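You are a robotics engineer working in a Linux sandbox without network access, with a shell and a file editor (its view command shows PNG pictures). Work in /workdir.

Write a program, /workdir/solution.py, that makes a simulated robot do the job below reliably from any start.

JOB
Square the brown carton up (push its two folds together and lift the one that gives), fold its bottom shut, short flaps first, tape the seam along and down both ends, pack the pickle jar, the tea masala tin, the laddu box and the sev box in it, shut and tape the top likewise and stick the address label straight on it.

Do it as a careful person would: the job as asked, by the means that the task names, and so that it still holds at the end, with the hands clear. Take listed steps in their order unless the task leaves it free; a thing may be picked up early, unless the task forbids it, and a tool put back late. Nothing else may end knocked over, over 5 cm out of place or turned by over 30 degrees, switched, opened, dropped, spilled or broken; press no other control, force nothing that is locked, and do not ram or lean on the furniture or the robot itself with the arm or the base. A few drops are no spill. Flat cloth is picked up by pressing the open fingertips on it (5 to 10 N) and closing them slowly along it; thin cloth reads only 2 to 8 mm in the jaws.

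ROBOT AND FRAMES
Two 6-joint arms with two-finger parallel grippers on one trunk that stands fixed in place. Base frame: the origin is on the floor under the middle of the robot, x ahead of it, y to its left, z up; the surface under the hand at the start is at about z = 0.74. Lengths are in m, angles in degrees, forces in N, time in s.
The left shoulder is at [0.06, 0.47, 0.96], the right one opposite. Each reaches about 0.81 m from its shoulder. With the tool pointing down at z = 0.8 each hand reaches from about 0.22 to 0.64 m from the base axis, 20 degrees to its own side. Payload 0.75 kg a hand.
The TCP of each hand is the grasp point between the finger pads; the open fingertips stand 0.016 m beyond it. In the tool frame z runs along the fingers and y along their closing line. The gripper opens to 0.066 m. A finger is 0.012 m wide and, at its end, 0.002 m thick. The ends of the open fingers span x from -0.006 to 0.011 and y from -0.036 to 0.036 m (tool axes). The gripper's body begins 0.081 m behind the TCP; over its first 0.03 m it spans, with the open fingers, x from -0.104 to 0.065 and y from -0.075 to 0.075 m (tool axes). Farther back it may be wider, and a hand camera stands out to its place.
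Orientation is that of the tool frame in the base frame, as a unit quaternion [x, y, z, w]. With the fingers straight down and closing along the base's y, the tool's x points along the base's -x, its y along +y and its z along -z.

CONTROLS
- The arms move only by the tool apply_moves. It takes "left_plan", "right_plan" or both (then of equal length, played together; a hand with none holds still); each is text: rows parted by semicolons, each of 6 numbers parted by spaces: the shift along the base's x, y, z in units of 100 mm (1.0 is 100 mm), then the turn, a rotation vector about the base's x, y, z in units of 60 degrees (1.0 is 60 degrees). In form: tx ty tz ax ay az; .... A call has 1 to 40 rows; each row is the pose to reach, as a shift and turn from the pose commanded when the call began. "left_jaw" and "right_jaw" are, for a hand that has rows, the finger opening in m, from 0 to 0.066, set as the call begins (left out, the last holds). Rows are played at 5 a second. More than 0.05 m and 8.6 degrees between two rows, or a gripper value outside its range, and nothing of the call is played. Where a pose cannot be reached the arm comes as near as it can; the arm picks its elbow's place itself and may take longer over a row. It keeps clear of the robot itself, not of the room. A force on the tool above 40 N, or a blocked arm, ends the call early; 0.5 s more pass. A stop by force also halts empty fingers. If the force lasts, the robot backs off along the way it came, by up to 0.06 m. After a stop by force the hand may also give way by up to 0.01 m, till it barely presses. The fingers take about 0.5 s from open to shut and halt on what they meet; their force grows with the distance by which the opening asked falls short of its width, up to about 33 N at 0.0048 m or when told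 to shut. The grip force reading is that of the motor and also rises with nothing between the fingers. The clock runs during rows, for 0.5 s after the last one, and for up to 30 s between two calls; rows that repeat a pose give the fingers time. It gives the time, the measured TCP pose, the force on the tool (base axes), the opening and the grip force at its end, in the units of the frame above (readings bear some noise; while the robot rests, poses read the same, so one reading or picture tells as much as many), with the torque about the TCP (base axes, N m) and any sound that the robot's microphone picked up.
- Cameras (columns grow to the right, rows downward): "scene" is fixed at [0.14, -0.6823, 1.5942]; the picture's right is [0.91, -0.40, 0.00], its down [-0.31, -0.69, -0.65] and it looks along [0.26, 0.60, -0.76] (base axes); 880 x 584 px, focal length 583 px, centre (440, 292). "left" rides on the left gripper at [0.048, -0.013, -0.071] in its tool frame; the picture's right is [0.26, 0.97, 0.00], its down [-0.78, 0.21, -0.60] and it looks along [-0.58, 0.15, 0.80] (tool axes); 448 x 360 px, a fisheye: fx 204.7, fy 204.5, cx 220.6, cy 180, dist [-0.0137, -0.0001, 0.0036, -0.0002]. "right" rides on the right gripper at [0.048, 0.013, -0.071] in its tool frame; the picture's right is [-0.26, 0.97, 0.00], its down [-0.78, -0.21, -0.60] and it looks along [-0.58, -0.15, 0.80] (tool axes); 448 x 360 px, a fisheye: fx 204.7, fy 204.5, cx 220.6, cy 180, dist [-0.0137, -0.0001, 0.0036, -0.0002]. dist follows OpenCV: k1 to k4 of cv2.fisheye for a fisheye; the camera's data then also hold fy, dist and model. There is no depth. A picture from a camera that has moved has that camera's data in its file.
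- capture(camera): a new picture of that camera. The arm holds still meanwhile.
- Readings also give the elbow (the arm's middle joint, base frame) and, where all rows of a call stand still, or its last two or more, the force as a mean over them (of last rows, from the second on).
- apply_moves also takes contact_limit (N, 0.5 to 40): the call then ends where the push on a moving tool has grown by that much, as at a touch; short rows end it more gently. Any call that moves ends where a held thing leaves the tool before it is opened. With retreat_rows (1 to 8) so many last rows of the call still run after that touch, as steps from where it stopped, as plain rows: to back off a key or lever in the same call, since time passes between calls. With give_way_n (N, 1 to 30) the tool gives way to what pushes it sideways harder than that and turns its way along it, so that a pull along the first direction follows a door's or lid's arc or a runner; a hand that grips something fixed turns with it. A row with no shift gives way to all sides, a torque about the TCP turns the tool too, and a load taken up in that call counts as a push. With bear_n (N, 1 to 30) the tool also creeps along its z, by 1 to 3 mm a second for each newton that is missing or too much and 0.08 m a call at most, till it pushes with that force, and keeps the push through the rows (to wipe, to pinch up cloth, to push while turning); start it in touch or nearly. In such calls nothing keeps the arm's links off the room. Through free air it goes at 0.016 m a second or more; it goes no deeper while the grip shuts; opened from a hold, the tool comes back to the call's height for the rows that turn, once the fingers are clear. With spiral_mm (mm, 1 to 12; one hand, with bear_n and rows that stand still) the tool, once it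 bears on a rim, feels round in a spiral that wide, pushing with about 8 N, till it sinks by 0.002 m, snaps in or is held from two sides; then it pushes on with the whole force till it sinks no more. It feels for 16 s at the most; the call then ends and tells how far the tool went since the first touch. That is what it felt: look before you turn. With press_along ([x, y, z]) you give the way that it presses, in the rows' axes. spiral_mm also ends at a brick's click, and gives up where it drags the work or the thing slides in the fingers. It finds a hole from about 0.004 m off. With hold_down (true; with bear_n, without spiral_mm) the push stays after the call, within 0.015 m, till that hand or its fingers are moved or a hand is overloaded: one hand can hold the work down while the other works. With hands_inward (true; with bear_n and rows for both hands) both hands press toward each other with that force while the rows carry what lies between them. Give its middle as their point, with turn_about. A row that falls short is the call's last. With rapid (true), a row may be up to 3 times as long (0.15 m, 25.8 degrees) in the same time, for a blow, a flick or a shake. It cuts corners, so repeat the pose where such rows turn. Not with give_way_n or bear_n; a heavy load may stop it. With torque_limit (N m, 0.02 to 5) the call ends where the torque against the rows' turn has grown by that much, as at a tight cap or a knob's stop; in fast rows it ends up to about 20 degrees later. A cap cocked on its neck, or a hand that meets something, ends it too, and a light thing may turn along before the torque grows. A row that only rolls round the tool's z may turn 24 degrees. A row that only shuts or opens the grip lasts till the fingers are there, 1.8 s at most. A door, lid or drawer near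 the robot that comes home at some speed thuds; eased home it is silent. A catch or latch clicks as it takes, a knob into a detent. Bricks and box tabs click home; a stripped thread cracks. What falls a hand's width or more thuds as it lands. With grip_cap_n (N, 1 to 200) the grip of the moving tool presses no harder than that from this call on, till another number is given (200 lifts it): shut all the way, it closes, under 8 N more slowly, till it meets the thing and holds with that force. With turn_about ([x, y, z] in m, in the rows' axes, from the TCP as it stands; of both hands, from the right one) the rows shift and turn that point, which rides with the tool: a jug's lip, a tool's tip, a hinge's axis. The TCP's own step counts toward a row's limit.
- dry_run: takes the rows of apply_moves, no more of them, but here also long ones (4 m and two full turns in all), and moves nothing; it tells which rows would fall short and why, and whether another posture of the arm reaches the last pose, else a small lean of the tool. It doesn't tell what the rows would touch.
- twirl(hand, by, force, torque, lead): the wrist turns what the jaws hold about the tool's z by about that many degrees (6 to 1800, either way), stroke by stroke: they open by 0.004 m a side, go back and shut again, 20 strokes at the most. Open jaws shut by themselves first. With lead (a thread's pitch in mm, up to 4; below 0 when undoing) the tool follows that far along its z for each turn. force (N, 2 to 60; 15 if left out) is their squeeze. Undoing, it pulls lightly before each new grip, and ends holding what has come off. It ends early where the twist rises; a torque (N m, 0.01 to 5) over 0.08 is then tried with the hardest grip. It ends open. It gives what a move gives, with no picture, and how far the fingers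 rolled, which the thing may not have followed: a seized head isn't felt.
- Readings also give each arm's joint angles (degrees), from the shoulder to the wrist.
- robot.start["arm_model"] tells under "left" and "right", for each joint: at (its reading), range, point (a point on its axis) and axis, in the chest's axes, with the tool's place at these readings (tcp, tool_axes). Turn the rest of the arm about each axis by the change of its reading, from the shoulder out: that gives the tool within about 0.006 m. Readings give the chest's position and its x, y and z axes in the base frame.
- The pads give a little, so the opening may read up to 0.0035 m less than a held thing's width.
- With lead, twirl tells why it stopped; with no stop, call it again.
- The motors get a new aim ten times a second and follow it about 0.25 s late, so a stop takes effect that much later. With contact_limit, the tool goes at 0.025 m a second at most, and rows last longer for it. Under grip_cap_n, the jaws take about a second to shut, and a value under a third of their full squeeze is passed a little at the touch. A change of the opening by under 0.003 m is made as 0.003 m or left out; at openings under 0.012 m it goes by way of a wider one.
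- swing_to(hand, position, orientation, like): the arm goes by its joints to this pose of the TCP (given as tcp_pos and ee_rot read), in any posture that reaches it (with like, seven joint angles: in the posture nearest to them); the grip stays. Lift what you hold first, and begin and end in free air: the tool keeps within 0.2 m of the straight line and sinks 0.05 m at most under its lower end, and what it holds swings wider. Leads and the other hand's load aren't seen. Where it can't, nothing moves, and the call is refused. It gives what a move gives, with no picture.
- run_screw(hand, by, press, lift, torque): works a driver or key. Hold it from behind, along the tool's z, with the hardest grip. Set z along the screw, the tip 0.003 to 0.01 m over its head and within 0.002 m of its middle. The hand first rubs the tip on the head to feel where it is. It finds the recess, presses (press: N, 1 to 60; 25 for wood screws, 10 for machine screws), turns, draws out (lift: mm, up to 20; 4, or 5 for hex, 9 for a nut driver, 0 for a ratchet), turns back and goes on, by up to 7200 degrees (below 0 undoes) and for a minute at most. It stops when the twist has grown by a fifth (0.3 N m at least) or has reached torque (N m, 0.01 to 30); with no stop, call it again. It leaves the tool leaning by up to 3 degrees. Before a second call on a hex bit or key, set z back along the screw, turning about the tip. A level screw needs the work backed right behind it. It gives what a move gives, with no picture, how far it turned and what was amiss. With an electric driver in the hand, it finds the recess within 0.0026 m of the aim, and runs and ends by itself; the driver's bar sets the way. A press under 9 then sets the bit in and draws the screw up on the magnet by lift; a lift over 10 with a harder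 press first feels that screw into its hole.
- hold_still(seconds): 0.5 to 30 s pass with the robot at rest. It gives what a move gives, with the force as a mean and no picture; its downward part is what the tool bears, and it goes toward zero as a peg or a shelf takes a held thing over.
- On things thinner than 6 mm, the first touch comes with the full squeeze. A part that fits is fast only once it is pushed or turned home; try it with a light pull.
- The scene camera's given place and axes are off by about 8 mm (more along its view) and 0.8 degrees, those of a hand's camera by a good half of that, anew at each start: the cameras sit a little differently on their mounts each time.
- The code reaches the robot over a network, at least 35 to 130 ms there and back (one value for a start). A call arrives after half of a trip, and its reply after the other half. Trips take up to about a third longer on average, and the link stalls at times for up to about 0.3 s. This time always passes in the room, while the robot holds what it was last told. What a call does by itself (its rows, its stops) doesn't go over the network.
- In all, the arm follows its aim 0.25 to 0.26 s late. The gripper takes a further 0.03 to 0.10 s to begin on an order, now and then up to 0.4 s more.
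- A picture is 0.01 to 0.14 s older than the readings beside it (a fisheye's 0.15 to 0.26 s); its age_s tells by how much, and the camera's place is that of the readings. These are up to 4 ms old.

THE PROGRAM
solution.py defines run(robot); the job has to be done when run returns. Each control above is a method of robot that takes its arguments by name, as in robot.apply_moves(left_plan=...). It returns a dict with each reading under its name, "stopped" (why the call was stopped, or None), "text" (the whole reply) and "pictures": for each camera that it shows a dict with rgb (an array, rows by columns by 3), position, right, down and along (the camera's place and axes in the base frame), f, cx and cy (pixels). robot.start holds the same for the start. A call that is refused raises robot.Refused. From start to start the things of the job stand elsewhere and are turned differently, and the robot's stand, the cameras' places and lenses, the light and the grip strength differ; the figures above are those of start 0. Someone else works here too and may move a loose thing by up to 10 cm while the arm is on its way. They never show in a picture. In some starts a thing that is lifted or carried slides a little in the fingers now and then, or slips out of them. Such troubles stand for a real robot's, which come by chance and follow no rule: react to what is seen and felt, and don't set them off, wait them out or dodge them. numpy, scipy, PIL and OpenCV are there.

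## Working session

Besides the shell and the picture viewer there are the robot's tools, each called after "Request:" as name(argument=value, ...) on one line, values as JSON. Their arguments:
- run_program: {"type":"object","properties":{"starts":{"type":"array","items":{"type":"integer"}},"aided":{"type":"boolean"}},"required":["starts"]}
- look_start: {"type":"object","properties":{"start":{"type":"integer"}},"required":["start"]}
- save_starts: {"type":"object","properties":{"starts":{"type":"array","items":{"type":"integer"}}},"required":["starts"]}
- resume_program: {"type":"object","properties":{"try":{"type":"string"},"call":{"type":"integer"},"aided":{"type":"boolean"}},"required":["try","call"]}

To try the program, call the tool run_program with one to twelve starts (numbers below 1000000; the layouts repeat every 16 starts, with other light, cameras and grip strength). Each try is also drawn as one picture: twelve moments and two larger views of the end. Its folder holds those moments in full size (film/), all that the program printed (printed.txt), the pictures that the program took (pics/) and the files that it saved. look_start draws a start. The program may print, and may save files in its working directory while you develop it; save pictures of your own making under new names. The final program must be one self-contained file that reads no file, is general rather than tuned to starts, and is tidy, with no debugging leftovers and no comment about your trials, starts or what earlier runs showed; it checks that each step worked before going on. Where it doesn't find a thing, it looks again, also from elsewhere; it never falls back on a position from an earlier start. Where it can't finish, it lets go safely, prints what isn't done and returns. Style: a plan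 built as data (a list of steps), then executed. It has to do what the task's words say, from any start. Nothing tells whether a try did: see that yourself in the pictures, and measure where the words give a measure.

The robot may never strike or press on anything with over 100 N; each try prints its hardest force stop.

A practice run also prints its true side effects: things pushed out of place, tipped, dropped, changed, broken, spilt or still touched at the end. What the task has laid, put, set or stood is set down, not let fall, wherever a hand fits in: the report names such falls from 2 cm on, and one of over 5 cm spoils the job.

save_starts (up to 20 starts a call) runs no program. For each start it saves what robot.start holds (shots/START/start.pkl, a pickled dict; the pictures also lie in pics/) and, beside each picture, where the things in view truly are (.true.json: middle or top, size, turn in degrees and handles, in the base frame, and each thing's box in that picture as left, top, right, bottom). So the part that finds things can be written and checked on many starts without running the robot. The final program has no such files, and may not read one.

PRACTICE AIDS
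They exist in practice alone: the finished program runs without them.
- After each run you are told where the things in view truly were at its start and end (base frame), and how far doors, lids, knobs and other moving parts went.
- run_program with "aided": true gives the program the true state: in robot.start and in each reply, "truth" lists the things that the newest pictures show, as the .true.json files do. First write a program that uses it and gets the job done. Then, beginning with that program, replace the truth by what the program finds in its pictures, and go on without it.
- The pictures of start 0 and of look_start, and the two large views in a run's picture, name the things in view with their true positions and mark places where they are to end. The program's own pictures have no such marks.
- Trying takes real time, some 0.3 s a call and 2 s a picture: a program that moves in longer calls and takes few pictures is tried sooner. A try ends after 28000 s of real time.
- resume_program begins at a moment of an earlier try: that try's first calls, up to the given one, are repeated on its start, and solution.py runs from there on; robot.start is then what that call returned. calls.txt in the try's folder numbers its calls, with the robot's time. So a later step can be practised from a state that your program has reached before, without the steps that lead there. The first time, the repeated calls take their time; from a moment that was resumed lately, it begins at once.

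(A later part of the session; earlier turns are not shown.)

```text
truly, at the end (base frame, m): brown carton middle [0.438, -0.048, 0.79], turned -47.0 degrees; address label middle [0.404, -0.083, 0.84], turned -133.0 degrees; label feeder middle [0.408, -0.456, 0.777], turned -82.0 degrees; yellow tray middle [0.505, 0.395, 0.746], turned -61.0 degrees; red tape gun middle [0.45, -0.281, 0.769], turned -8.0 degrees; brown carton right top flap middle [0.435, -0.15, 0.834], turned to 89.9 degrees (shut 90.0, open 0.0); brown carton back top flap middle [0.361, -0.124, 0.838], turned to 90.0 degrees (shut 90.0, open 0.0); brown carton back wall middle [0.335, -0.149, 0.79], turned to 91.1 degrees (shut 90.0, open 0.0); brown carton right wall middle [0.46, -0.176, 0.79], turned to 88.9 degrees (shut 90.0, open 0.0); brown carton front top flap middle [0.412, -0.073, 0.838], turned to 90.2 degrees (shut 90.0, open 0.0); brown carton left top flap middle [0.338, -0.046, 0.834], turned to 89.9 degrees (shut 90.0, open 0.0); folded yellow t-shirt middle [0.484, -0.759, 0.77], turned -89.0 degrees; folded yellow t-shirt middle [0.487, -0.755, 0.75], turned -91.0 degrees
truly, parts that move: brown carton back bottom flap turns from 90 (shut) to 0 (open) degrees: 0 at the start, -0.1 to 90.3 on the way, 90 at the end; brown carton back wall turns from 90 (shut) to 0 (open) degrees: 178 at the start, 45 to 178 on the way, 91.1 at the end; brown carton front bottom flap turns from 90 (shut) to 0 (open) degrees: 0 at the start, -2 to 90.3 on the way, 90 at the end; brown carton left bottom flap turns from 90 (shut) to 0 (open) degrees: 0 at the start, -3 to 131.3 on the way, 89.7 at the end; brown carton left wall turns from 90 (shut) to 0 (open) degrees: 2 at the start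, 2 to 135 on the way, 88.9 at the end; brown carton back top flap turns from 90 (shut) to 0 (open) degrees: 0 at the start, -83.3 to 90.3 on the way, 90 at the end; brown carton front top flap turns from 90 (shut) to 0 (open) degrees: 0 at the start, -74.3 to 90.3 on the way, 90.2 at the end; brown carton left top flap turns from 90 (shut) to 0 (open) degrees: 0 at the start, -83.9 to 93.6 on the way, 89.9 at the end

start 40: the program ran to its end; ended at 1104 s after 476 calls; force stops 0; side effects: none; picture: runs/085_start40/film.png
truly, at the start (base frame, m): brown carton middle [0.425, 0.09, 0.742], turned -90.0 degrees; pickle jar middle [0.429, 0.327, 0.78], turned 140.0 degrees; brown carton inside top [0.382, 0.09, 0.813], turned -90.0 degrees; tea masala tin middle [0.365, 0.398, 0.779], turned 126.0 degrees; laddu box middle [0.506, 0.395, 0.764], turned 135.0 degrees; sev box middle [0.442, 0.467, 0.766], turned 135.0 degrees; address label middle [0.393, -0.395, 0.815], turned -90.0 degrees; brown carton back bottom flap middle [0.341, -0.05, 0.751], turned to 0.0 degrees (shut 90.0, open 0.0); brown carton back wall middle [0.425, -0.05, 0.751], turned to 178.0 degrees (shut 90.0, open 0.0); brown carton front bottom flap middle [0.341, 0.09, 0.742], turned to 0.0 degrees (shut 90.0, open 0.0); brown carton back top flap middle [0.508, -0.05, 0.751], turned to 0.0 degrees (shut 90.0, open 0.0); brown carton left bottom flap middle [0.345, 0.125, 0.748], turned to 0.0 degrees (shut 90.0, open 0.0); brown carton left wall middle [0.425, 0.125, 0.748], turned to 2.0 degrees (shut 90.0, open 0.0); yellow tray middle [0.438, 0.399, 0.746], turned 132.0 degrees; brown carton front top flap middle [0.508, 0.09, 0.742], turned to 0.0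 degrees (shut 90.0, open 0.0); brown carton left top flap middle [0.504, 0.125, 0.748], turned to 0.0 degrees (shut 90.0, open 0.0)
truly, at the end (base frame, m): brown carton middle [0.461, -0.02, 0.79], turned -49.0 degrees; address label middle [0.392, -0.075, 0.84], turned -138.0 degrees; label feeder middle [0.419, -0.395, 0.777], turned -90.0 degrees; yellow tray middle [0.438, 0.399, 0.746], turned 132.0 degrees; red tape gun middle [0.459, -0.247, 0.769], turned -10.0 degrees; brown carton right top flap middle [0.453, -0.121, 0.834], turned to 89.9 degrees (shut 90.0, open 0.0); brown carton back top flap middle [0.38, -0.091, 0.838], turned to 89.9 degrees (shut 90.0, open 0.0); brown carton back wall middle [0.353, -0.114, 0.79], turned to 90.6 degrees (shut 90.0, open 0.0); brown carton right wall middle [0.477, -0.148, 0.79], turned to 89.4 degrees (shut 90.0, open 0.0); folded yellow t-shirt middle [0.483, -0.709, 0.77], turned -89.0 degrees; folded yellow t-shirt middle [0.487, -0.705, 0.75], turned -91.0 degrees; brown carton front top flap middle [0.434, -0.043, 0.838], turned to 90.2 degrees (shut 90.0, open 0.0)
truly, parts that move: brown carton back bottom flap turns from 90 (shut) to 0 (open) degrees: 0 at the start, -0.2 to 90.3 on the way, 90 at the end; brown carton back wall turns from 90 (shut) to 0 (open) degrees: 178 at the start, 45 to 178 on the way, 90.6 at the end; brown carton front bottom flap turns from 90 (shut) to 0 (open) degrees: 0 at the start, -2.5 to 90.3 on the way, 90 at the end; brown carton back top flap turns from 90 (shut) to 0 (open) degrees: 0 at the start, -77.9 to 90.3 on the way, 89.9 at the end; brown carton left bottom flap turns from 90 (shut) to 0 (open) degrees: 0 at the start, -1.6 to 131.7 on the way, 89.7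 at the end; brown carton left wall turns from 90 (shut) to 0 (open) degrees: 2 at the start, 2 to 135 on the way, 89.4 at the end; brown carton front top flap turns from 90 (shut) to 0 (open) degrees: 0 at the start, -79.3 to 90.3 on the way, 90.2 at the end; brown carton left top flap turns from 90 (shut) to 0 (open) degrees: 0 at the start, -85.6 to 101 on the way, 89.9 at the end

start 43: the program ran to its end; ended at 1015 s after 427 calls; force stops 0; side effects: none; picture: runs/085_start43/film.png
truly, at the start (base frame, m): pickle jar middle [0.337, 0.314, 0.78], turned 38.0 degrees; brown carton inside top [0.42, -0.076, 0.813], turned -82.0 degrees; tea masala tin middle [0.421, 0.362, 0.779], turned 24.0 degrees; laddu box middle [0.388, 0.225, 0.764], turned 33.0 degrees; sev box middle [0.472, 0.272, 0.766], turned 33.0 degrees; address label middle [0.421, -0.551, 0.815], turned -90.0 degrees; brown carton front bottom flap middle [0.379, -0.082, 0.742], turned to 0.0 degrees (shut 90.0, open 0.0); brown carton left bottom flap middle [0.378, -0.046, 0.748], turned to 0.0 degrees (shut 90.0, open 0.0); brown carton back bottom flap middle [0.399, -0.22, 0.751], turned to 0.0 degrees (shut 90.0, open 0.0); brown carton right bottom flap middle [0.408, -0.254, 0.744], turned to -0.0 degrees (shut 90.0, open 0.0); brown carton left wall middle [0.457, -0.035, 0.748], turned to 2.0 degrees (shut 90.0, open 0.0); brown carton back wall middle [0.482, -0.208, 0.751], turned to 178.0 degrees (shut 90.0, open 0.0); yellow tray middle [0.406, 0.29, 0.746], turned 30.0 degrees; brown carton right wall middle [0.487, -0.243, 0.744], turned to 2.0 degrees (shut 90.0, open 0.0); brown carton left top flap middle [0.536, -0.024, 0.748], turned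 to 0.0 degrees (shut 90.0, open 0.0); brown carton front top flap middle [0.545, -0.058, 0.742], turned to 0.0 degrees (shut 90.0, open 0.0)
truly, at the end (base frame, m): brown carton middle [0.409, -0.063, 0.79], turned -34.0 degrees; address label middle [0.395, -0.112, 0.84], turned 56.0 degrees; label feeder middle [0.445, -0.552, 0.777], turned -91.0 degrees; red tape gun middle [0.483, -0.391, 0.769], turned -2.0 degrees; brown carton back top flap middle [0.35, -0.154, 0.838], turned to 90.0 degrees (shut 90.0, open 0.0); brown carton right top flap middle [0.428, -0.164, 0.834], turned to 90.0 degrees (shut 90.0, open 0.0); yellow tray middle [0.406, 0.29, 0.746], turned 30.0 degrees; brown carton back wall middle [0.33, -0.184, 0.79], turned to 90.9 degrees (shut 90.0, open 0.0); brown carton right wall middle [0.458, -0.183, 0.79], turned to 89.1 degrees (shut 90.0, open 0.0); brown carton front top flap middle [0.389, -0.093, 0.838], turned to 90.3 degrees (shut 90.0, open 0.0); brown carton left top flap middle [0.311, -0.083, 0.834], turned to 90.0 degrees (shut 90.0, open 0.0); brown carton left wall middle [0.281, -0.064, 0.79], turned to 89.1 degrees (shut 90.0, open 0.0)
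truly, parts that move: brown carton front bottom flap turns from 90 (shut) to 0 (open) degrees: 0 at the start, -2.8 to 90.3 on the way, 90 at the end; brown carton left bottom flap turns from 90 (shut) to 0 (open) degrees: 0 at the start, -1.2 to 131.7 on the way, 89.7 at the end; brown carton back bottom flap turns from 90 (shut) to 0 (open) degrees: 0 at the start, -1.4 to 90.3 on the way, 90 at the end; brown carton right bottom flap turns from 90 (shut) to 0 (open) degrees: -0 at the start, -1 to 122.5 on the way, 89.7 at the end; brown carton left wall turns from 90 (shut) to 0 (open) degrees: 2 at the start, 2 to 135 on the way, 89.1 at the end; brown carton back wall turns from 90 (shut) to 0 (open) degrees: 178 at the start, 45 to 178 on the way, 90.9 at the end; brown carton right wall turns from 90 (shut) to 0 (open) degrees: 2 at the start, 2 to 135 on the way, 89.1 at the end; brown carton left top flap turns from 90 (shut) to 0 (open) degrees: 0 at the start, -86.5 to 101.7 on the way, 90 at the end

start 47: the program ran to its end; ended at 975 s after 421 calls; force stops 0; side effects: none; picture: runs/085_start47/film.png
truly, at the start (base frame, m): brown carton middle [0.414, -0.007, 0.742], turned -90.0 degrees; pickle jar middle [0.413, 0.255, 0.78], turned 124.0 degrees; brown carton inside top [0.372, -0.007, 0.813], turned -90.0 degrees; tea masala tin middle [0.37, 0.341, 0.779], turned 110.0 degrees; laddu box middle [0.505, 0.301, 0.764], turned 119.0 degrees; sev box middle [0.463, 0.387, 0.766], turned 119.0 degrees; address label middle [0.391, -0.503, 0.815], turned -88.0 degrees; brown carton back bottom flap middle [0.331, -0.147, 0.751], turned to 0.0 degrees (shut 90.0, open 0.0); brown carton front bottom flap middle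 [0.331, -0.008, 0.742], turned to 0.0 degrees (shut 90.0, open 0.0); brown carton left bottom flap middle [0.334, 0.028, 0.748], turned to 0.0 degrees (shut 90.0, open 0.0); brown carton back wall middle [0.415, -0.147, 0.751], turned to 178.0 degrees (shut 90.0, open 0.0); brown carton left wall middle [0.414, 0.028, 0.748], turned to 2.0 degrees (shut 90.0, open 0.0); yellow tray middle [0.441, 0.322, 0.746], turned 116.0 degrees; brown carton back top flap middle [0.499, -0.146, 0.751], turned to 0.0 degrees (shut 90.0, open 0.0); brown carton left top flap middle [0.494, 0.029, 0.748], turned to 0.0 degrees (shut 90.0, open 0.0); brown carton front top flap middle [0.498, -0.006, 0.742], turned to 0.0 degrees (shut 90.0, open 0.0)
truly, at the end (base frame, m): brown carton middle [0.41, -0.07, 0.79], turned -35.0 degrees; address label middle [0.36, -0.142, 0.84], turned 55.0 degrees; label feeder middle [0.417, -0.502, 0.777], turned -88.0 degrees; red tape gun middle [0.445, -0.326, 0.769], turned -1.0 degrees; yellow tray middle [0.441, 0.322, 0.746], turned 116.0 degrees; brown carton back top flap middle [0.348, -0.159, 0.838], turned to 90.1 degrees (shut 90.0, open 0.0); brown carton right top flap middle [0.426, -0.171, 0.834], turned to 89.9 degrees (shut 90.0, open 0.0); brown carton back wall middle [0.327, -0.188, 0.79], turned to 90.5 degrees (shut 90.0, open 0.0); brown carton right wall middle [0.455, -0.191, 0.79], turned to 89.5 degrees (shut 90.0, open 0.0); brown carton front top flap middle [0.389, -0.099, 0.838], turned to 90.2 degrees (shut 90.0, open 0.0); brown carton left top flap middle [0.31, -0.088, 0.834], turned to 89.9 degrees (shut 90.0, open 0.0); brown carton left wall middle [0.281, -0.067, 0.79], turned to 89.5 degrees (shut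 90.0, open 0.0)
truly, parts that move: brown carton back bottom flap turns from 90 (shut) to 0 (open) degrees: 0 at the start, -1.4 to 90.3 on the way, 90 at the end; brown carton front bottom flap turns from 90 (shut) to 0 (open) degrees: 0 at the start, -1.9 to 90.3 on the way, 90 at the end; brown carton left bottom flap turns from 90 (shut) to 0 (open) degrees: 0 at the start, -0.7 to 123.9 on the way, 89.7 at the end; brown carton back wall turns from 90 (shut) to 0 (open) degrees: 178 at the start, 46 to 178 on the way, 90.5 at the end; brown carton left wall turns from 90 (shut) to 0 (open) degrees: 2 at the start, 2 to 134 on the way, 89.5 at the end; brown carton back top flap turns from 90 (shut) to 0 (open) degrees: 0 at the start, -85.5 to 90.3 on the way, 90.1 at the end; brown carton left top flap turns from 90 (shut) to 0 (open) degrees: 0 at the start, -82.9 to 101.4 on the way, 89.9 at the end; brown carton front top flap turns from 90 (shut) to 0 (open) degrees: 0 at the start, -75.7 to 90.3 on the way, 90.2 at the end

start 48: the program ran to its end; ended at 688 s after 262 calls; force stops 0; side effects: none; picture: runs/085_start48/film.png
truly, at the start (base frame, m): brown carton middle [0.467, -0.021, 0.742], turned -79.0 degrees; pickle jar middle [0.555, 0.392, 0.78], turned -71.0 degrees; brown carton inside top [0.425, -0.029, 0.813], turned -79.0 degrees; tea masala tin middle [0.573, 0.298, 0.779], turned -85.0 degrees; laddu box middle [0.454, 0.372, 0.764], turned -76.0 degrees; sev box middle [0.472, 0.277, 0.766], turned -76.0 degrees; address label middle [0.427, -0.499, 0.815], turned -95.0 degrees; brown carton front bottom flap middle [0.384, -0.037, 0.742], turned to 0.0 degrees (shut 90.0, open 0.0); brown carton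 left bottom flap middle [0.381, -0.002, 0.748], turned to 0.0 degrees (shut 90.0, open 0.0); brown carton back bottom flap middle [0.411, -0.174, 0.751], turned to 0.0 degrees (shut 90.0, open 0.0); brown carton left wall middle [0.46, 0.013, 0.748], turned to 2.0 degrees (shut 90.0, open 0.0); brown carton back wall middle [0.493, -0.159, 0.751], turned to 178.0 degrees (shut 90.0, open 0.0); brown carton left top flap middle [0.538, 0.029, 0.748], turned to 0.0 degrees (shut 90.0, open 0.0); brown carton front top flap middle [0.549, -0.005, 0.742], turned to 0.0 degrees (shut 90.0, open 0.0); brown carton back top flap middle [0.575, -0.143, 0.751], turned to 0.0 degrees (shut 90.0, open 0.0); red tape gun middle [0.488, -0.327, 0.769], turned 1.0 degrees
truly, at the end (base frame, m): brown carton middle [0.506, -0.019, 0.742], turned -92.0 degrees; pickle jar middle [0.555, 0.392, 0.78], turned -71.0 degrees; tea masala tin middle [0.574, 0.298, 0.779], turned -85.0 degrees; laddu box middle [0.454, 0.371, 0.764], turned -76.0 degrees; sev box middle [0.475, 0.275, 0.766], turned -75.0 degrees; address label middle [0.427, -0.499, 0.815], turned -95.0 degrees; label feeder middle [0.453, -0.501, 0.777], turned -95.0 degrees; red tape gun middle [0.488, -0.327, 0.769], turned 1.0 degrees; yellow tray middle [0.51, 0.334, 0.746], turned -79.0 degrees; brown carton right bottom flap middle [0.422, -0.141, 0.811], turned to 0.0 degrees (shut 90.0, open 0.0); brown carton right wall middle [0.502, -0.144, 0.811], turned to 75.3 degrees (shut 90.0, open 0.0); brown carton back bottom flap middle [0.421, -0.052, 0.881], turned to 0.1 degrees (shut 90.0, open 0.0); brown carton left bottom flap middle [0.429, 0.073, 0.812], turned to -0.0 degrees (shut 90.0, open 0.0);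 brown carton back wall middle [0.505, -0.055, 0.881], turned to 104.7 degrees (shut 90.0, open 0.0)
truly, parts that move: brown carton front bottom flap turns from 90 (shut) to 0 (open) degrees: 0 at the start, 0 to 0.9 on the way, 0.7 at the end; brown carton left bottom flap turns from 90 (shut) to 0 (open) degrees: 0 at the start, 0 to 0 on the way, -0 at the end; brown carton back bottom flap turns from 90 (shut) to 0 (open) degrees: 0 at the start, 0 to 0.1 on the way, 0.1 at the end; brown carton left wall turns from 90 (shut) to 0 (open) degrees: 2 at the start, 2 to 122.5 on the way, 75.3 at the end; brown carton back wall turns from 90 (shut) to 0 (open) degrees: 178 at the start, 57.5 to 178 on the way, 104.7 at the end; brown carton left top flap turns from 90 (shut) to 0 (open) degrees: 0 at the start, 0 to 0 on the way, -0 at the end; brown carton front top flap turns from 90 (shut) to 0 (open) degrees: 0 at the start, 0 to 0.2 on the way, 0.2 at the end; brown carton back top flap turns from 90 (shut) to 0 (open) degrees: 0 at the start, 0 to 0 on the way, 0 at the end
Stopped, as the carton isn't square. Not done: square the carton up; stand it bottom up; clear the place for taping the bottom; bring the carton to the tape gun for its bottom; fold the bottom's short flaps; fold the bottom's long flaps; tape the bottom; tip the carton over; stand it on its bottom; spread the short flaps; spread the long flaps; pack the pickle jar; pack the tea masala tin; pack the laddu box; pack the sev box; see that all is packed; raise the long flaps; raise the short flaps; clear the place for taping the top; bring the carton to the tape gun for its top; fold the top's short flaps; fold the top's long flaps; tape the top; put the tape gun back; stick the label on; press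 the label down; take the hands away

start 49: the program ran to its end; ended at 1180 s after 517 calls; force stops 0; side effects: none; picture: runs/085_start49/film.png
truly, at the start (base frame, m): brown carton middle [0.427, 0.05, 0.742], turned -91.0 degrees; pickle jar middle [0.53, 0.464, 0.78], turned -54.0 degrees; brown carton inside top [0.384, 0.051, 0.813], turned -91.0 degrees; tea masala tin middle [0.576, 0.379, 0.779], turned -68.0 degrees; laddu box middle [0.44, 0.415, 0.764], turned -59.0 degrees; sev box middle [0.486, 0.33, 0.766], turned -59.0 degrees; address label middle [0.382, -0.46, 0.815], turned -82.0 degrees; brown carton back bottom flap middle [0.34, -0.088, 0.751], turned to 0.0 degrees (shut 90.0, open 0.0); brown carton back wall middle [0.424, -0.09, 0.751], turned to 178.0 degrees (shut 90.0, open 0.0); brown carton front bottom flap middle [0.343, 0.052, 0.742], turned to 0.0 degrees (shut 90.0, open 0.0); brown carton left bottom flap middle [0.347, 0.087, 0.748], turned to 0.0 degrees (shut 90.0, open 0.0); brown carton back top flap middle [0.508, -0.091, 0.751], turned to 0.0 degrees (shut 90.0, open 0.0); brown carton left wall middle [0.427, 0.085, 0.748], turned to 2.0 degrees (shut 90.0, open 0.0); brown carton front top flap middle [0.51, 0.049, 0.742], turned to 0.0 degrees (shut 90.0, open 0.0); brown carton left top flap middle [0.507, 0.084, 0.748], turned to 0.0 degrees (shut 90.0, open 0.0); red tape gun middle [0.446, -0.28, 0.769], turned -7.0 degrees
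truly, at the end (base frame, m): brown carton middle [0.432, -0.048, 0.79], turned -43.0 degrees; address label middle [0.403, -0.086, 0.84], turned -129.0 degrees; label feeder middle [0.407, -0.456, 0.777], turned -82.0 degrees; red tape gun middle [0.451, -0.282, 0.769], turned -8.0 degrees; yellow tray middle [0.505, 0.395, 0.746], turned -62.0 degrees; brown carton right top flap middle [0.435, -0.149, 0.834], turned to 89.9 degrees (shut 90.0, open 0.0); brown carton back top flap middle [0.359, -0.127, 0.838], turned to 90.0 degrees (shut 90.0, open 0.0); brown carton back wall middle [0.334, -0.153, 0.79], turned to 90.1 degrees (shut 90.0, open 0.0); brown carton right wall middle [0.461, -0.173, 0.79], turned to 89.9 degrees (shut 90.0, open 0.0); brown carton front top flap middle [0.408, -0.074, 0.838], turned to 90.2 degrees (shut 90.0, open 0.0); brown carton left top flap middle [0.331, -0.052, 0.834], turned to 89.9 degrees (shut 90.0, open 0.0); folded yellow t-shirt middle [0.483, -0.759, 0.77], turned -89.0 degrees; folded yellow t-shirt middle [0.487, -0.755, 0.75], turned -91.0 degrees
truly, parts that move: brown carton back bottom flap turns from 90 (shut) to 0 (open) degrees: 0 at the start, -20.3 to 90.3 on the way, 90 at the end; brown carton back wall turns from 90 (shut) to 0 (open) degrees: 178 at the start, 46.3 to 178 on the way, 90.1 at the end; brown carton front bottom flap turns from 90 (shut) to 0 (open) degrees: 0 at the start, -11.8 to 90.3 on the way, 90 at the end; brown carton left bottom flap turns from 90 (shut) to 0 (open) degrees: 0 at the start, -1 to 112.9 on the way, 89.7 at the end; brown carton back top flap turns from 90 (shut) to 0 (open) degrees: 0 at the start, -82.8 to 90.3 on the way, 90 at the end; brown carton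 left wall turns from 90 (shut) to 0 (open) degrees: 2 at the start, 2 to 133.7 on the way, 89.9 at the end; brown carton front top flap turns from 90 (shut) to 0 (open) degrees: 0 at the start, -80.9 to 90.3 on the way, 90.2 at the end; brown carton left top flap turns from 90 (shut) to 0 (open) degrees: 0 at the start, -81.7 to 102.4 on the way, 89.9 at the end

start 52: the program ran to its end; ended at 1189 s after 508 calls; force stops 0; side effects: none; picture: runs/085_start52/film.png
truly, at the start (base frame, m): brown carton middle [0.367, 0.077, 0.742], turned -79.0 degrees; pickle jar middle [0.462, 0.375, 0.78], turned -164.0 degrees; brown carton inside top [0.326, 0.069, 0.813], turned -79.0 degrees; tea masala tin middle [0.367, 0.362, 0.779], turned -178.0 degrees; laddu box middle [0.449, 0.477, 0.764], turned -169.0 degrees; sev box middle [0.354, 0.464, 0.766], turned -169.0 degrees; address label middle [0.388, -0.401, 0.815], turned -85.0 degrees; brown carton back wall middle [0.393, -0.061, 0.751], turned to 178.0 degrees (shut 90.0, open 0.0); brown carton back bottom flap middle [0.31, -0.076, 0.751], turned to 0.0 degrees (shut 90.0, open 0.0); brown carton front bottom flap middle [0.285, 0.061, 0.742], turned to 0.0 degrees (shut 90.0, open 0.0); brown carton back top flap middle [0.475, -0.045, 0.751], turned to 0.0 degrees (shut 90.0, open 0.0); brown carton left wall middle [0.361, 0.111, 0.748], turned to 2.0 degrees (shut 90.0, open 0.0); brown carton left bottom flap middle [0.282, 0.097, 0.748], turned to 0.0 degrees (shut 90.0, open 0.0); brown carton front top flap middle [0.45, 0.092, 0.742], turned to 0.0 degrees (shut 90.0, open 0.0); brown carton left top flap middle [0.439, 0.126, 0.748], turned to 0.0 degrees (shut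 90.0, open 0.0); red tape gun middle [0.41, -0.248, 0.769], turned -2.0 degrees
truly, at the end (base frame, m): brown carton middle [0.439, 0.002, 0.79], turned -19.0 degrees; address label middle [0.411, -0.088, 0.84], turned -107.0 degrees; label feeder middle [0.413, -0.398, 0.777], turned -85.0 degrees; yellow tray middle [0.407, 0.423, 0.746], turned -172.0 degrees; red tape gun middle [0.413, -0.246, 0.769], turned -1.0 degrees; brown carton back wall middle [0.39, -0.133, 0.79], turned to 89.3 degrees (shut 90.0, open 0.0); folded yellow t-shirt middle [0.434, -0.709, 0.77], turned -89.0 degrees; brown carton back top flap middle [0.401, -0.099, 0.838], turned to 90.0 degrees (shut 90.0, open 0.0); folded yellow t-shirt middle [0.437, -0.705, 0.75], turned -91.0 degrees; brown carton left top flap middle [0.347, -0.042, 0.834], turned to 89.9 degrees (shut 90.0, open 0.0)
truly, parts that move: brown carton back wall turns from 90 (shut) to 0 (open) degrees: 178 at the start, 45 to 178 on the way, 89.3 at the end; brown carton back bottom flap turns from 90 (shut) to 0 (open) degrees: 0 at the start, -1.2 to 90.3 on the way, 90 at the end; brown carton front bottom flap turns from 90 (shut) to 0 (open) degrees: 0 at the start, -1.9 to 90.3 on the way, 90 at the end; brown carton back top flap turns from 90 (shut) to 0 (open) degrees: 0 at the start, -84.6 to 90.3 on the way, 90 at the end; brown carton left wall turns from 90 (shut) to 0 (open) degrees: 2 at the start, 2 to 135 on the way, 90.7 at the end; brown carton left bottom flap turns from 90 (shut) to 0 (open) degrees: 0 at the start, -0.1 to 130.2 on the way, 89.7 at the end; brown carton front top flap turns from 90 (shut) to 0 (open) degrees: 0 at the start, -78.7 to 90.3 on the way, 90.2 at the end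; brown carton left top flap turns from 90 (shut) to 0 (open) degrees: 0 at the start, -85.7 to 101 on the way, 89.9 at the end

start 58: the program ran to its end; ended at 281 s after 146 calls; force stops 0; side effects: none; picture: runs/085_start58/film.png
truly, at the start (base frame, m): brown carton middle [0.39, -0.073, 0.742], turned -72.0 degrees; pickle jar middle [0.533, 0.308, 0.78], turned -97.0 degrees; brown carton inside top [0.35, -0.086, 0.813], turned -72.0 degrees; tea masala tin middle [0.507, 0.215, 0.779], turned -111.0 degrees; laddu box middle [0.433, 0.335, 0.764], turned -102.0 degrees; sev box middle [0.408, 0.242, 0.766], turned -102.0 degrees; address label middle [0.412, -0.55, 0.815], turned -108.0 degrees; brown carton left bottom flap middle [0.304, -0.065, 0.748], turned to 0.0 degrees (shut 90.0, open 0.0); brown carton front bottom flap middle [0.311, -0.099, 0.742], turned to 0.0 degrees (shut 90.0, open 0.0); brown carton left wall middle [0.38, -0.04, 0.748], turned to 2.0 degrees (shut 90.0, open 0.0); yellow tray middle [0.467, 0.276, 0.746], turned -105.0 degrees; brown carton left top flap middle [0.455, -0.015, 0.748], turned to 0.0 degrees (shut 90.0, open 0.0); brown carton back bottom flap middle [0.355, -0.232, 0.751], turned to 0.0 degrees (shut 90.0, open 0.0); brown carton back wall middle [0.434, -0.206, 0.751], turned to 178.0 degrees (shut 90.0, open 0.0); brown carton front top flap middle [0.47, -0.047, 0.742], turned to 0.0 degrees (shut 90.0, open 0.0); brown carton right bottom flap middle [0.369, -0.264, 0.744], turned to -0.0 degrees (shut 90.0, open 0.0)
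truly, at the end (base frame, m): brown carton middle [0.399, -0.127, 0.845], turned -141.0 degrees; pickle jar middle [0.533, 0.308, 0.78], turned -97.0 degrees; brown carton inside top [0.372, -0.203, 0.823], turned -141.0 degrees; tea masala tin middle [0.507, 0.215, 0.779], turned -111.0 degrees; laddu box middle [0.433, 0.335, 0.764], turned -102.0 degrees; sev box middle [0.408, 0.242, 0.766], turned -102.0 degrees; address label middle [0.412, -0.55, 0.815], turned -108.0 degrees; brown carton right bottom flap middle [0.369, -0.254, 0.946], turned to 0.0 degrees (shut 90.0, open 0.0); brown carton back bottom flap middle [0.34, -0.283, 0.843], turned to 0.1 degrees (shut 90.0, open 0.0); brown carton right wall middle [0.319, -0.192, 0.946], turned to 72.7 degrees (shut 90.0, open 0.0); brown carton back wall middle [0.287, -0.218, 0.843], turned to 107.3 degrees (shut 90.0, open 0.0); red tape gun middle [0.411, -0.389, 0.769], turned -6.0 degrees; label feeder middle [0.437, -0.558, 0.777], turned -108.0 degrees; brown carton right top flap middle [0.269, -0.13, 0.946], turned to 0.0 degrees (shut 90.0, open 0.0); brown carton front bottom flap middle [0.451, -0.193, 0.844], turned to 1.4 degrees (shut 90.0, open 0.0); brown carton back top flap middle [0.235, -0.153, 0.843], turned to 0.1 degrees (shut 90.0, open 0.0)
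truly, parts that move: brown carton left bottom flap turns from 90 (shut) to 0 (open) degrees: 0 at the start, 0 to 0 on the way, 0 at the end; brown carton front bottom flap turns from 90 (shut) to 0 (open) degrees: 0 at the start, 0 to 1.5 on the way, 1.4 at the end; brown carton left wall turns from 90 (shut) to 0 (open) degrees: 2 at the start, 2 to 127.5 on the way, 72.7 at the end; brown carton left top flap turns from 90 (shut) to 0 (open) degrees: 0 at the start, 0 to 6.8 on the way, 0.7 at the end; brown carton back bottom flap turns from 90 (shut) to 0 (open) degrees: 0 at the start, 0 to 0.1 on the way, 0.1 at the end; brown carton back wall turns from 90 (shut) to 0 (open) degrees: 178 at the start, 52.5 to 178 on the way, 107.3 at the end; brown carton front top flap turns from 90 (shut) to 0 (open) degrees: 0 at the start, 0 to 1.6 on the way, 1.3 at the end; brown carton right bottom flap turns from 90 (shut) to 0 (open) degrees: -0 at the start, -0 to -0 on the way, 0 at the end
Stopped, as the carton can't be made out. Not done: square the carton up; stand it bottom up; clear the place for taping the bottom; bring the carton to the tape gun for its bottom; fold the bottom's short flaps; fold the bottom's long flaps; tape the bottom; tip the carton over; stand it on its bottom; spread the short flaps; spread the long flaps; pack the pickle jar; pack the tea masala tin; pack the laddu box; pack the sev box; see that all is packed; raise the long flaps; raise the short flaps; clear the place for taping the top; bring the carton to the tape gun for its top; fold the top's short flaps; fold the top's long flaps; tape the top; put the tape gun back; stick the label on; press the label down; take the hands away

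start 61: the program ran to its end; ended at 981 s after 438 calls; force stops 0; side effects: none; picture: runs/085_start61/film.png
truly, at the start (base frame, m): brown carton middle [0.37, -0.014, 0.742], turned -75.0 degrees; pickle jar middle [0.524, 0.267, 0.78], turned -152.0 degrees; brown carton inside top [0.329, -0.025, 0.813], turned -75.0 degrees; tea masala tin middle [0.434, 0.235, 0.779], turned -166.0 degrees; laddu box middle [0.489, 0.364, 0.764], turned -157.0 degrees; sev box middle [0.399, 0.332, 0.766], turned -157.0 degrees; address label middle [0.402, -0.495, 0.815], turned -94.0 degrees; brown carton back bottom flap middle [0.325, -0.171, 0.751], turned to 0.0 degrees (shut 90.0, open 0.0); brown carton back wall middle [0.406, -0.149, 0.751], turned to 178.0 degrees (shut 90.0, open 0.0); yellow tray middle [0.46, 0.303, 0.746], turned -160.0 degrees; brown carton front bottom flap middle [0.289, -0.036, 0.742], turned to 0.0 degrees (shut 90.0, open 0.0); brown carton left bottom flap middle [0.284, -0.001, 0.748], turned to 0.0 degrees (shut 90.0, open 0.0); brown carton left top flap middle [0.438, 0.04, 0.748], turned to 0.0 degrees (shut 90.0, open 0.0); brown carton left wall middle [0.361, 0.02, 0.748], turned to 2.0 degrees (shut 90.0, open 0.0); brown carton back top flap middle [0.487, -0.128, 0.751], turned to 0.0 degrees (shut 90.0, open 0.0); brown carton front top flap middle [0.451, 0.007, 0.742], turned to 0.0 degrees (shut 90.0, open 0.0)
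truly, at the end (base frame, m): brown carton middle [0.4, -0.071, 0.79], turned -33.0 degrees; address label middle [0.382, -0.121, 0.84], turned 57.0 degrees; label feeder middle [0.428, -0.497, 0.777], turned -93.0 degrees; red tape gun middle [0.425, -0.345, 0.769], turned -9.0 degrees; brown carton back top flap middle [0.339, -0.16, 0.838], turned to 90.1 degrees (shut 90.0, open 0.0); brown carton back wall middle [0.319, -0.19, 0.79], turned to 89.2 degrees (shut 90.0, open 0.0); brown carton right top flap middle [0.42, -0.169, 0.834], turned to 89.9 degrees (shut 90.0, open 0.0); yellow tray middle [0.46, 0.303, 0.746], turned -160.0 degrees; brown carton right wall middle [0.449, -0.19, 0.79], turned to 90.8 degrees (shut 90.0, open 0.0); brown carton front top flap middle [0.38, -0.101, 0.838], turned to 90.3 degrees (shut 90.0, open 0.0); brown carton left top flap middle [0.3, -0.092, 0.834], turned to 89.9 degrees (shut 90.0, open 0.0); brown carton left wall middle [0.27, -0.072, 0.79], turned to 90.8 degrees (shut 90.0, open 0.0)
truly, parts that move: brown carton back bottom flap turns from 90 (shut) to 0 (open) degrees: 0 at the start, 0 to 90.3 on the way, 90 at the end; brown carton back wall turns from 90 (shut) to 0 (open) degrees: 178 at the start, 45 to 178 on the way, 89.2 at the end; brown carton front bottom flap turns from 90 (shut) to 0 (open) degrees: 0 at the start, -1.5 to 90.3 on the way, 90 at the end; brown carton left bottom flap turns from 90 (shut) to 0 (open) degrees: 0 at the start, -1.8 to 131.6 on the way, 89.7 at the end; brown carton left top flap turns from 90 (shut) to 0 (open) degrees: 0 at the start, -83.3 to 101.1 on the way, 89.9 at the end; brown carton left wall turns from 90 (shut) to 0 (open) degrees: 2 at the start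, 2 to 135 on the way, 90.8 at the end; brown carton back top flap turns from 90 (shut) to 0 (open) degrees: 0 at the start, -75.9 to 90.3 on the way, 90.1 at the end; brown carton front top flap turns from 90 (shut) to 0 (open) degrees: 0 at the start, -86.7 to 90.3 on the way, 90.3 at the end
```

```bash
cd /workdir; cp -r src old/src_085; dev/fails 85 2>&1 | cut -c1-200 | head -90
```

```text
# 085_start33 676 == END [490] sim 1118 real 2163
26   [449] stopped: stopped in row 6 (right hand): the held thing left the tool; the commanded pose is now the measured one
26 !! [449] attempt 0 Slipped(a move was stopped in row 6 (right hand): the held thing left the tool) [(stick_label, 2484 take_label, 2427 _spied, 2804 move, 435 _play, 6
# 085_start38 635 == END [464] sim 1094 real 2133
# 085_start40 650 == END [476] sim 1104 real 2129
# 085_start43 603 == END [427] sim 1015 real 2023
# 085_start44 649 == END [473] sim 1124 real 2155
# 085_start45 611 == END [437] sim 1004 real 2037
# 085_start47 587 == END [421] sim 975 real 1961
# 085_start48 305    mv 262 ('r', [-3, 0, 5, 0, 0, 0], [3, 0, 0])
2 !! [117] attempt 0 "the carton isnt square") [(square_up, 1635)]
2 !! [152] attempt 1 "the carton isnt square") [(square_up, 1635)]
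2 !! [187] attempt 2 "the carton isnt square") [(square_up, 1635)]
2 !! [222] attempt 3 "the carton isnt square") [(square_up, 1635)]
2 !! [257] attempt 4 "the carton isnt square") [(square_up, 1635)]
# 085_start49 704 == END [517] sim 1180 real 2301
7   [145] stopped: stopped in row 13 (left hand): the arm was blocked; the commanded pose is now the measured one
7 !! [145] attempt 0 a move was stopped in row 13 (left hand): the arm was blocked) [(fold_long_flaps, 1955 cover_short_flaps, 1946 _spied, 2804 move, 435 _play, 642)]
21 !! [376] attempt 0 the carton has been moved) [(bring_to_tape, 2102 carry, 1692 mind_carton, 1310)]
# 085_start52 756 == END [508] sim 1189 real 2258
9 !! [230] attempt 0 the carton did not tip over) [(tip_over, 1824)]
# 085_start58 188    mv 146 ('r', [0, 1, 2, 0, 0, 0], [2, 0, -2])
2 !! [85] attempt 0 "the carton cant be made out") [(square_up, 1630 open_flat, 1601 look, 1261)]
2 !! [99] recovery 1 "the carton cant be made out") [(look, 1261)]
2 !! [113] recovery 2 "the carton cant be made out") [(look, 1261)]
2 !! [127] recovery 3 "the carton cant be made out") [(look, 1261)]
2 !! [141] recovery 4 "the carton cant be made out") [(look, 1261)]
# 085_start61 612 == END [438] sim 981 real 1921
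```

```bash
cd /workdir; for s in 48 58; do echo "---- $s"; awk '/^== 2 /,/^== 3 /' runs/085_start$s/log.txt | grep -v -E 'vantage|again|misses' | cut -c1-170 | head -62; done
```

```text
---- 48
== 2 square the carton up [40] sim 61 real 115
  open 0.0 [((0.0176), ((0.016), 0, -1, 32), ''), ((-0.0238), ((0.016), 0, -1, 11), '<-22 L0@1 ball6 tape gun>')]
  open 0.0 [((0.0125), ((0.016), 0, -1, 27), ''), ((-0.0099), ((0.032), 0, -1, 11), '<-8 L0@1 ball6 tape gun>')]
  open 0.0 [((0.0189), ((0.0), 0, -1, 32), ''), ((-0.0252), ((0.0), 0, -1, 11), '<-25 L0@1 ball1 tape gun>')]
  open 0.0 [((0.017), ((0.0), 0, -1, 27), ''), ((-0.0031), ((0.0), 0, -1, 11), '<-2 L0@1 ball7 tape gun>')]
  open 0.0 [((0.017), ((0.0), 0, -1, 27), ''), ((0.0082), ((0.0), 0, -1, 11), '')]
   mv 41 ('l', [1, -1, 6, 0, 0, 0], [3, -1, 0])
  choose shove_flat right 0.007 ((-0.1), 0, -1, -4) 
   mv 42 ('r', [-2, 0, 2, 0, 0, 1], [0, 0, 2])
  track [43] (471 -90 -77.8 th2.0 n0 f0 l0 r0 R90) q0.67 0.2s true (480 -90 -79.1 th2.0 n0 f0 l0 r0 R90)
   mv 44 ('r', [-2, -1, 0, 0, 0, 0], [0, 1, 2])
   mv 45 ('r', [2, 1, 0, 0, 0, 0], [-3, -3, 0])
   mv 46 ('r', [4, 1, 1, 0, 0, 0], [0, 0, -1])
   mv 47 ('l', [-2, 1, -7, 1, 0, 0], [-3, 3, 0]) ('r', [0, 2, 0, 0, 0, 0], [1, 0, 0])
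  track [49] (491 -62 -87.2 th1.4 n0 f0 l0 r0 R90) q0.77 0.4s true (495 -60 -87.8 th2.0 n0 f0 l0 r0 R90)
  open 0.0 [((0.0049), ((-0.032), 0, -1, 27), ''), ((-0.0037), ((-0.032), 15, -1, 11), '<0 L0@1 ball3 tape gun>')]
  open 0.02 [((0.0037), ((-0.032), 0, -1, 27), ''), ((0.0092), ((-0.032), 15, -1, 11), '')]
  open 0.04 [((0.0046), ((-0.016), 0, -1, 27), ''), ((0.0177), ((-0.016), 0, -1, 11), '')]
  open 0.05 [((0.0054), ((0.0), 0, -1, 27), ''), ((0.0176), ((0.0), 15, -1, 11), '')]
   mv 50 ('l', [1, -2, 8, 0, -1, -1], [3, -1, 1])
  choose shove_flat right 0.0101 ((-0.06666666666666668), 0, -1, -4) 
   mv 51 ('r', [0, -2, 0, -1, 0, 0], [-3, -1, 0])
  track [52] (487 -60 -87.0 th1.4 n0 f0 l0 r0 R90) q0.89 0.2s true (495 -60 -87.9 th2.0 n0 f0 l0 r-0 R90)
   mv 53 ('r', [-4, -1, -2, 0, 0, 0], [1, 1, 2])
   mv 54 ('r', [1, 1, -1, 0, 0, 0], [-3, -4, 1])
   mv 55 ('r', [1, 0, -1, 0, 0, 0], [4, 2, -2])
   mv 56 ('l', [-1, 2, -7, 0, 1, 0], [-3, 2, 0]) ('r', [3, 5, 0, 1, 0, 0], [1, 1, -1])
  track [58] (508 -25 -93.7 th1.5 n0 f0 l0 r0 R90) q0.84 0.4s true (512 -23 -94.3 th2.0 n0 f0 l0 r-0 R90)
  open 0.05 [((0.0047), ((-0.016), 0, -1, 27), ''), ((0.0166), ((-0.016), 15, -1, 11), '')]
   mv 59 ('l', [-1, 1, -1, 0, 0, 1], [-4, 0, 0]) ('r', [-3, -6, -4, -1, 1, 0], [1, 0, 1])
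  track [61] (504 -24 -93.6 th1.5 n0 f0 l0 r0 R90) q0.47 0.3s true (512 -23 -94.2 th2.0 n0 f0 l0 r0 R90)
   mv 62 ('l', [-2, 2, 0, 0, 0, 0], [1, 0, 2]) ('r', [0, 2, 2, 0, 0, 0], [-3, -3, 2])
   mv 63 ('l', [2, -1, 4, 0, -1, 0], [-6, 2, 5]) ('r', [-1, -2, -1, 0, 0, 0], [0, 1, 2])
   mv 64 ('l', [4, -2, 6, 0, -1, 0], [-6, 4, 9]) ('r', [-1, -2, 1, 0, 0, 0], [-1, -1, 5])
   mv 65 ('r', [-1, -2, 3, 0, 0, 0], [-4, -2, 11])
   mv 66 ('l', [6, -3, 11, -1, -1, 1], [-7, 4, 14])
  level [(0.0023), (-0.0027)] 0.0
   mv 67 ('l', [0, -2, -1, 0, 0, 0], [4, -2, -3]) ('r', [-3, -4, -3, 0, 1, 0], [1, 1, -3])
   mv 68 ('l', [0, 0, 1, 0, 0, 0], [4, -2, -2]) ('r', [2, 1, 3, 1, -1, 0], [3, 3, -1])
   mv 69 ('l', [0, -1, 1, 0, 0, 0], [-4, 1, 1]) ('r', [0, 2, 0, 0, 0, 0], [-3, -2, 2])
   mv 70 ('l', [0, 1, 0, 0, 0, 0], [-5, 2, 2]) ('r', [0, 0, 0, 0, 0, -1], [-2, -2, 1])
   mv 71 ('l', [0, 1, -1, 0, 0, 0], [-3, 2, 2]) ('r', [0, -1, 0, 0, 0, 0], [-3, -2, 1])
  squeeze 2.6 -0.0016 [array([-0.6, -0.5, -0.7]), array([ 1. , -0.4, -0.2])]
   mv 72 ('l', [0, 1, -1, 0, 0, 0], [-4, 4, 1]) ('r', [1, -3, 0, 0, 0, 0], [-3, -4, 1])
  squeeze 4.3 0.0018 [array([-1.1,  0.1, -0.8]), array([-2.9,  1.5,  0.2])]
   mv 73 ('l', [0, 3, -2, 0, 0, 0], [-4, 5, 1]) ('r', [3, -8, 0, -1, 0, 0], [-4, -8, 3])
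  squeeze 7.9 0.0023 [array([-1.6, -0.1, -0.6]), array([-3.9,  2.8, -0.4])]
   mv 74 ('l', [1, 5, -2, 0, 0, 0], [-4, 8, 4]) ('r', [5, -13, -1, -1, 0, -1], [-5, -12, 5])
  squeeze 12.7 0.0028 [array([-2.8,  0.6, -0.8]), array([-5.6,  3.8, -0.5])]
   mv 75 ('l', [3, 9, -3, 1, 0, 0], [-4, 10, 3]) ('r', [7, -16, -3, -1, 0, -1], [-5, -13, 4])
  squeeze 13.1 0.0032 [array([-4.8,  2.4, -0.8]), array([-8. ,  3.3, -2.7])]
   mv 76 ('l', [6, 13, -3, 1, 0, 1], [-1, 12, 5]) ('r', [8, -21, -6, -2, 1, -1], [-3, -16, 0])
  squeeze 15.9 0.0033 [array([-6. ,  3. , -0.9]), array([-9.3,  2.7, -3.7])]
   mv 77 ('l', [8, 17, -4, 1, 0, 1], [1, 13, 7]) ('r', [10, -26, -8, -3, 1, -1], [-4, -19, 0])
  squeeze 19.0 0.0041 [array([-6.1,  3.2, -0.9]), array([-10.2,   3.5,  -3.2])]
   mv 78 ('l', [11, 22, -5, 1, 0, 1], [4, 14, 6]) ('r', [13, -32, -9, -3, 1, -1], [-4, -22, 0])
  squeeze 22.2 0.0042 [array([-6.7,  3.5, -1.1]), array([-10.9,   4.3,  -3.1])]
   mv 79 ('l', [5, 13, -4, 1, 0, 1], [3, 6, -2]) ('r', [11, -13, 1, -1, 0, -1], [0, -6, 0])
  opened 0.0008 [0.0065 0.0026 0.0048]
   mv 80 ('l', [0, 5, -2, 0, 0, 0], [3, 1, -2]) ('r', [5, 0, 6, 1, -1, 0], [-5, -6, 6])
   mv 81 ('l', [3, 3, -3, 1, 0, 0], [0, 3, -2])
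   mv 82 ('l', [8, 12, -1, 1, 0, 1], [5, 6, 2]) ('r', [9, -5, 7, 0, -1, -1], [-3, -8, 9])
---- 58
== 2 square the carton up [40] sim 65 real 112
  open 0.0 [((0.0156), ((0.032), -15, -1, 32), ''), ((0.011), ((0.032), -15, -1, 11), '')]
   mv 41 ('l', [-1, 3, -3, 1, 0, 0], [-3, 3, 0]) ('r', [-1, 4, -1, 1, 0, 0], [-4, -2, 1])
  track [43] (415 -137 -70.4 th2.0 n0 f0 l0 r0 R90) q0.50 0.3s true (412 -139 -71.8 th2.0 n0 f0 l0 r-0 R90)
   mv 44 ('l', [0, 1, 0, 0, 0, 0], [-3, 2, 2]) ('r', [-3, -2, -2, 0, 0, 0], [1, 0, 2])
   mv 45 ('l', [1, 1, 0, 0, 0, 0], [-3, 4, 1]) ('r', [1, 0, 2, 0, 0, 0], [-4, -2, 2])
   mv 46 ('l', [1, 1, 1, 0, 0, 0], [-4, 6, 5]) ('r', [1, 1, 3, 0, 0, 0], [-3, -1, 2])
   mv 47 ('l', [1, 0, 4, 0, 0, 0], [-7, 10, 10]) ('r', [1, 1, 3, 0, 0, 0], [-2, -1, 1])
   mv 48 ('r', [2, 1, 5, 0, 0, 0], [-4, -3, 3])
   mv 49 ('r', [2, 1, 7, 0, 0, 0], [-5, -3, 8])
  level [(-0.0023), (-0.0041)] 0.0
   mv 50 ('l', [0, 1, 0, 0, 0, 0], [2, -2, -3]) ('r', [1, 1, 5, 0, 0, 0], [-1, -1, -2])
   mv 51 ('l', [1, -2, 5, 0, -1, 0], [-1, 3, 1]) ('r', [-1, -3, -2, 0, 0, 0], [0, 1, 1])
   mv 52 ('l', [-1, 0, -2, 0, 0, 0], [-6, 7, 9]) ('r', [1, 2, -2, 0, 0, 0], [-4, 0, 0])
   mv 53 ('l', [0, 1, -1, 0, 0, 0], [-6, 8, 8]) ('r', [0, 0, -2, 0, 0, 0], [4, 1, 0])
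   mv 54 ('l', [0, 1, -3, 0, 0, 0], [3, -4, -2]) ('r', [-1, -4, 1, 0, 0, 0], [2, 1, -3])
   mv 55 ('l', [-1, 0, -2, 0, 0, 0], [-2, 3, 2]) ('r', [1, 5, 0, 0, 0, 1], [-5, -2, 1])
   mv 56 ('l', [-1, 0, 0, 0, 0, 0], [-2, 3, 2]) ('r', [-2, -1, -2, 0, 0, 0], [4, 2, 0])
   mv 57 ('l', [0, 0, 0, 0, 0, 0], [-3, 2, 2]) ('r', [-2, -1, -2, 0, 0, 0], [3, 1, 0])
  squeeze -0.0 -0.0011 [array([-0.4, -0.2,  0.8]), array([ 0.7, -2.3, -1.1])]
   mv 58 ('l', [0, 0, 1, 0, 0, 0], [-2, 3, 3]) ('r', [0, -2, 0, 0, 0, 0], [-3, -2, 1])
  squeeze 0.7 0.0042 [array([-0.2, -0.1,  1. ]), array([-4.4,  1.2,  1.8])]
   mv 59 ('l', [0, 0, 1, 0, 0, 0], [-4, 6, 4]) ('r', [3, -7, -2, 0, 0, -1], [4, -2, 1])
  squeeze 3.7 0.0044 [array([ 0.1, -0.1,  0.9]), array([-4.3,  0.7, -1. ])]
   mv 60 ('l', [0, 0, 2, 0, 0, 0], [-5, 7, 5]) ('r', [4, -13, -3, -1, 0, -1], [6, -5, 3])
  squeeze 7.0 0.0048 [array([0.3, 0. , 1. ]), array([-4.6,  0.1, -1.7])]
   mv 61 ('l', [0, 0, 3, 0, 0, 0], [-5, 8, 6]) ('r', [6, -18, -4, -1, 0, -2], [5, -9, 0])
  squeeze 9.9 0.0051 [array([0.2, 0.5, 0.9]), array([-4.8, -0.6, -1.9])]
   mv 62 ('l', [1, 1, 2, 0, 0, 0], [-4, 7, 6]) ('r', [7, -23, -6, -2, 0, -2], [3, -12, -1])
  squeeze 12.4 0.0057 [array([-0.5,  1.2, -0.5]), array([-6.2, -1. , -1.9])]
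   mv 63 ('l', [2, 2, 2, 0, 0, 0], [-3, 10, 13]) ('r', [9, -28, -4, -2, 0, -3], [3, -13, -3])
  squeeze 13.7 0.0062 [array([-0.6,  1.3, -0.6]), array([-6.8,  0.6,  0.5])]
   mv 64 ('l', [2, 3, 1, 0, 0, 0], [-2, 10, 11]) ('r', [14, -30, 2, -2, -1, -3], [6, -17, -1])
  squeeze 18.1 0.0074 [array([-1.1,  1.4, -0.7]), array([-8.5,  4.1,  6.6])]
   mv 65 ('l', [3, 4, 0, 0, 0, 0], [-4, 12, 10]) ('r', [18, -35, 4, -2, -2, -3], [10, -18, 1])
  squeeze 20.0 0.0073 [array([-1.3,  1.5, -0.7]), array([-8.6,  3.9,  4.4])]
   mv 66 ('l', [4, 6, 0, 0, 0, 0], [-6, 14, 11]) ('r', [22, -40, 4, -2, -2, -4], [12, -18, 0])
  squeeze 20.6 0.0073 [array([-1.7,  1.5, -0.7]), array([-9. ,  3.5,  1.7])]
   mv 67 ('l', [4, 7, -1, 0, 0, 0], [-7, 17, 12]) ('r', [24, -46, 2, -2, -2, -4], [13, -18, -1])
  squeeze 21.3 0.0071 [array([-1.6,  1.5, -0.8]), array([-8.7,  1.6, -1. ])]
   mv 68 ('l', [2, 6, -1, 0, 0, 0], [-3, 8, 3]) ('r', [13, -18, 5, -1, -1, -2], [2, -10, 1])
  opened 0.0014 [0.0019 0.0048 0.0045]
   mv 69 ('l', [0, 4, -1, 0, 1, 0], [1, 0, -3]) ('r', [7, -3, 8, 0, -1, -1], [2, -2, 0])
   mv 70 ('l', [-1, 1, -2, 0, 0, 0], [-1, 2, -3])
   mv 71 ('l', [7, 6, 3, 0, 0, 1], [2, 6, 0]) ('r', [12, -12, 8, -1, -1, -2], [-4, -13, 12])
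   mv 72 ('l', [1, 0, 2, 0, 0, 0], [2, -3, -1])
   mv 73 ('l', [4, -4, 7, -1, 0, -1], [3, -1, 1])
   mv 74 ('r', [0, 6, 9, 1, -1, 0], [-3, 0, 7])
   mv 76 ('r', [4, -2, 2, 0, 0, -1], [0, 1, -3])
   mv 77 ('l', [-5, -1, -10, 1, 0, 0], [-2, 3, 0]) ('r', [-3, 0, 3, 0, 0, 0], [3, 3, 0])
  track [79] (368 -105 -69.0 th102.7 n0 f0 l0 r0 R90) q0.05 0.5s true (348 -118 -78.2 th99.2 n0 f0 l0 r-0 R90) tilt 37
  track [79] (363 -103 -72.2 th87.8 n0 f0 l0 r0 R90) q0.07 0.4s true (348 -118 -78.2 th99.2 n0 f0 l0 r-0 R90) tilt 37
   mv 80 ('l', [4, 3, -1, 2, 0, 1], [-5, 4, -1]) ('r', [5, 0, -5, 0, 0, 0], [-4, -3, -3])
  track [82] (397 -131 34.3 th84.8 n0 f0 l0 r0 R90) q0.09 0.9s true (384 -129 -61.0 th90.9 n2 f0 l0 r-0 R90) tilt 38
  track [82] (399 -122 -49.4 th89.7 n0 f0 l0 r0 R90) q0.12 1.4s true (384 -129 -61.0 th90.9 n2 f0 l0 r-0 R90) tilt 38
   mv 83 ('l', [2, -1, 2, 1, 2, -1], [0, 0, 3]) ('r', [-5, 0, 4, -1, 1, 1], [0, 0, 2])
  track [85] (390 -122 -66.6 th94.5 n0 f0 l0 r0 R90) q0.09 1.0s true (336 -127 -81.6 th90.9 n1 f0 l0 r0 R-180) tilt 57
  track [85] (395 -123 25.2 th88.9 n0 f0 l0 r0 R90) q0.09 1.0s true (336 -127 -81.6 th90.9 n1 f0 l0 r0 R-180) tilt 57
!! [85] attempt 0 Failure("the carton can't be made out") [('square_up', 1630), ('open_flat', 1601), ('look', 1261)]
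   mv 87 ('l', [0, 0, 0, 0, 0, 0], [-1, 1, 1]) ('r', [0, 0, 0, 0, 0, 0], [0, 0, 1])
   mv 88 ('l', [-3, -3, 5, -1, 0, 0], [1, 0, -2]) ('r', [1, 2, 4, 1, 0, 0], [0, 0, -2])
   mv 89 ('l', [0, 1, 6, 0, 0, 0], [4, -1, 1])
```

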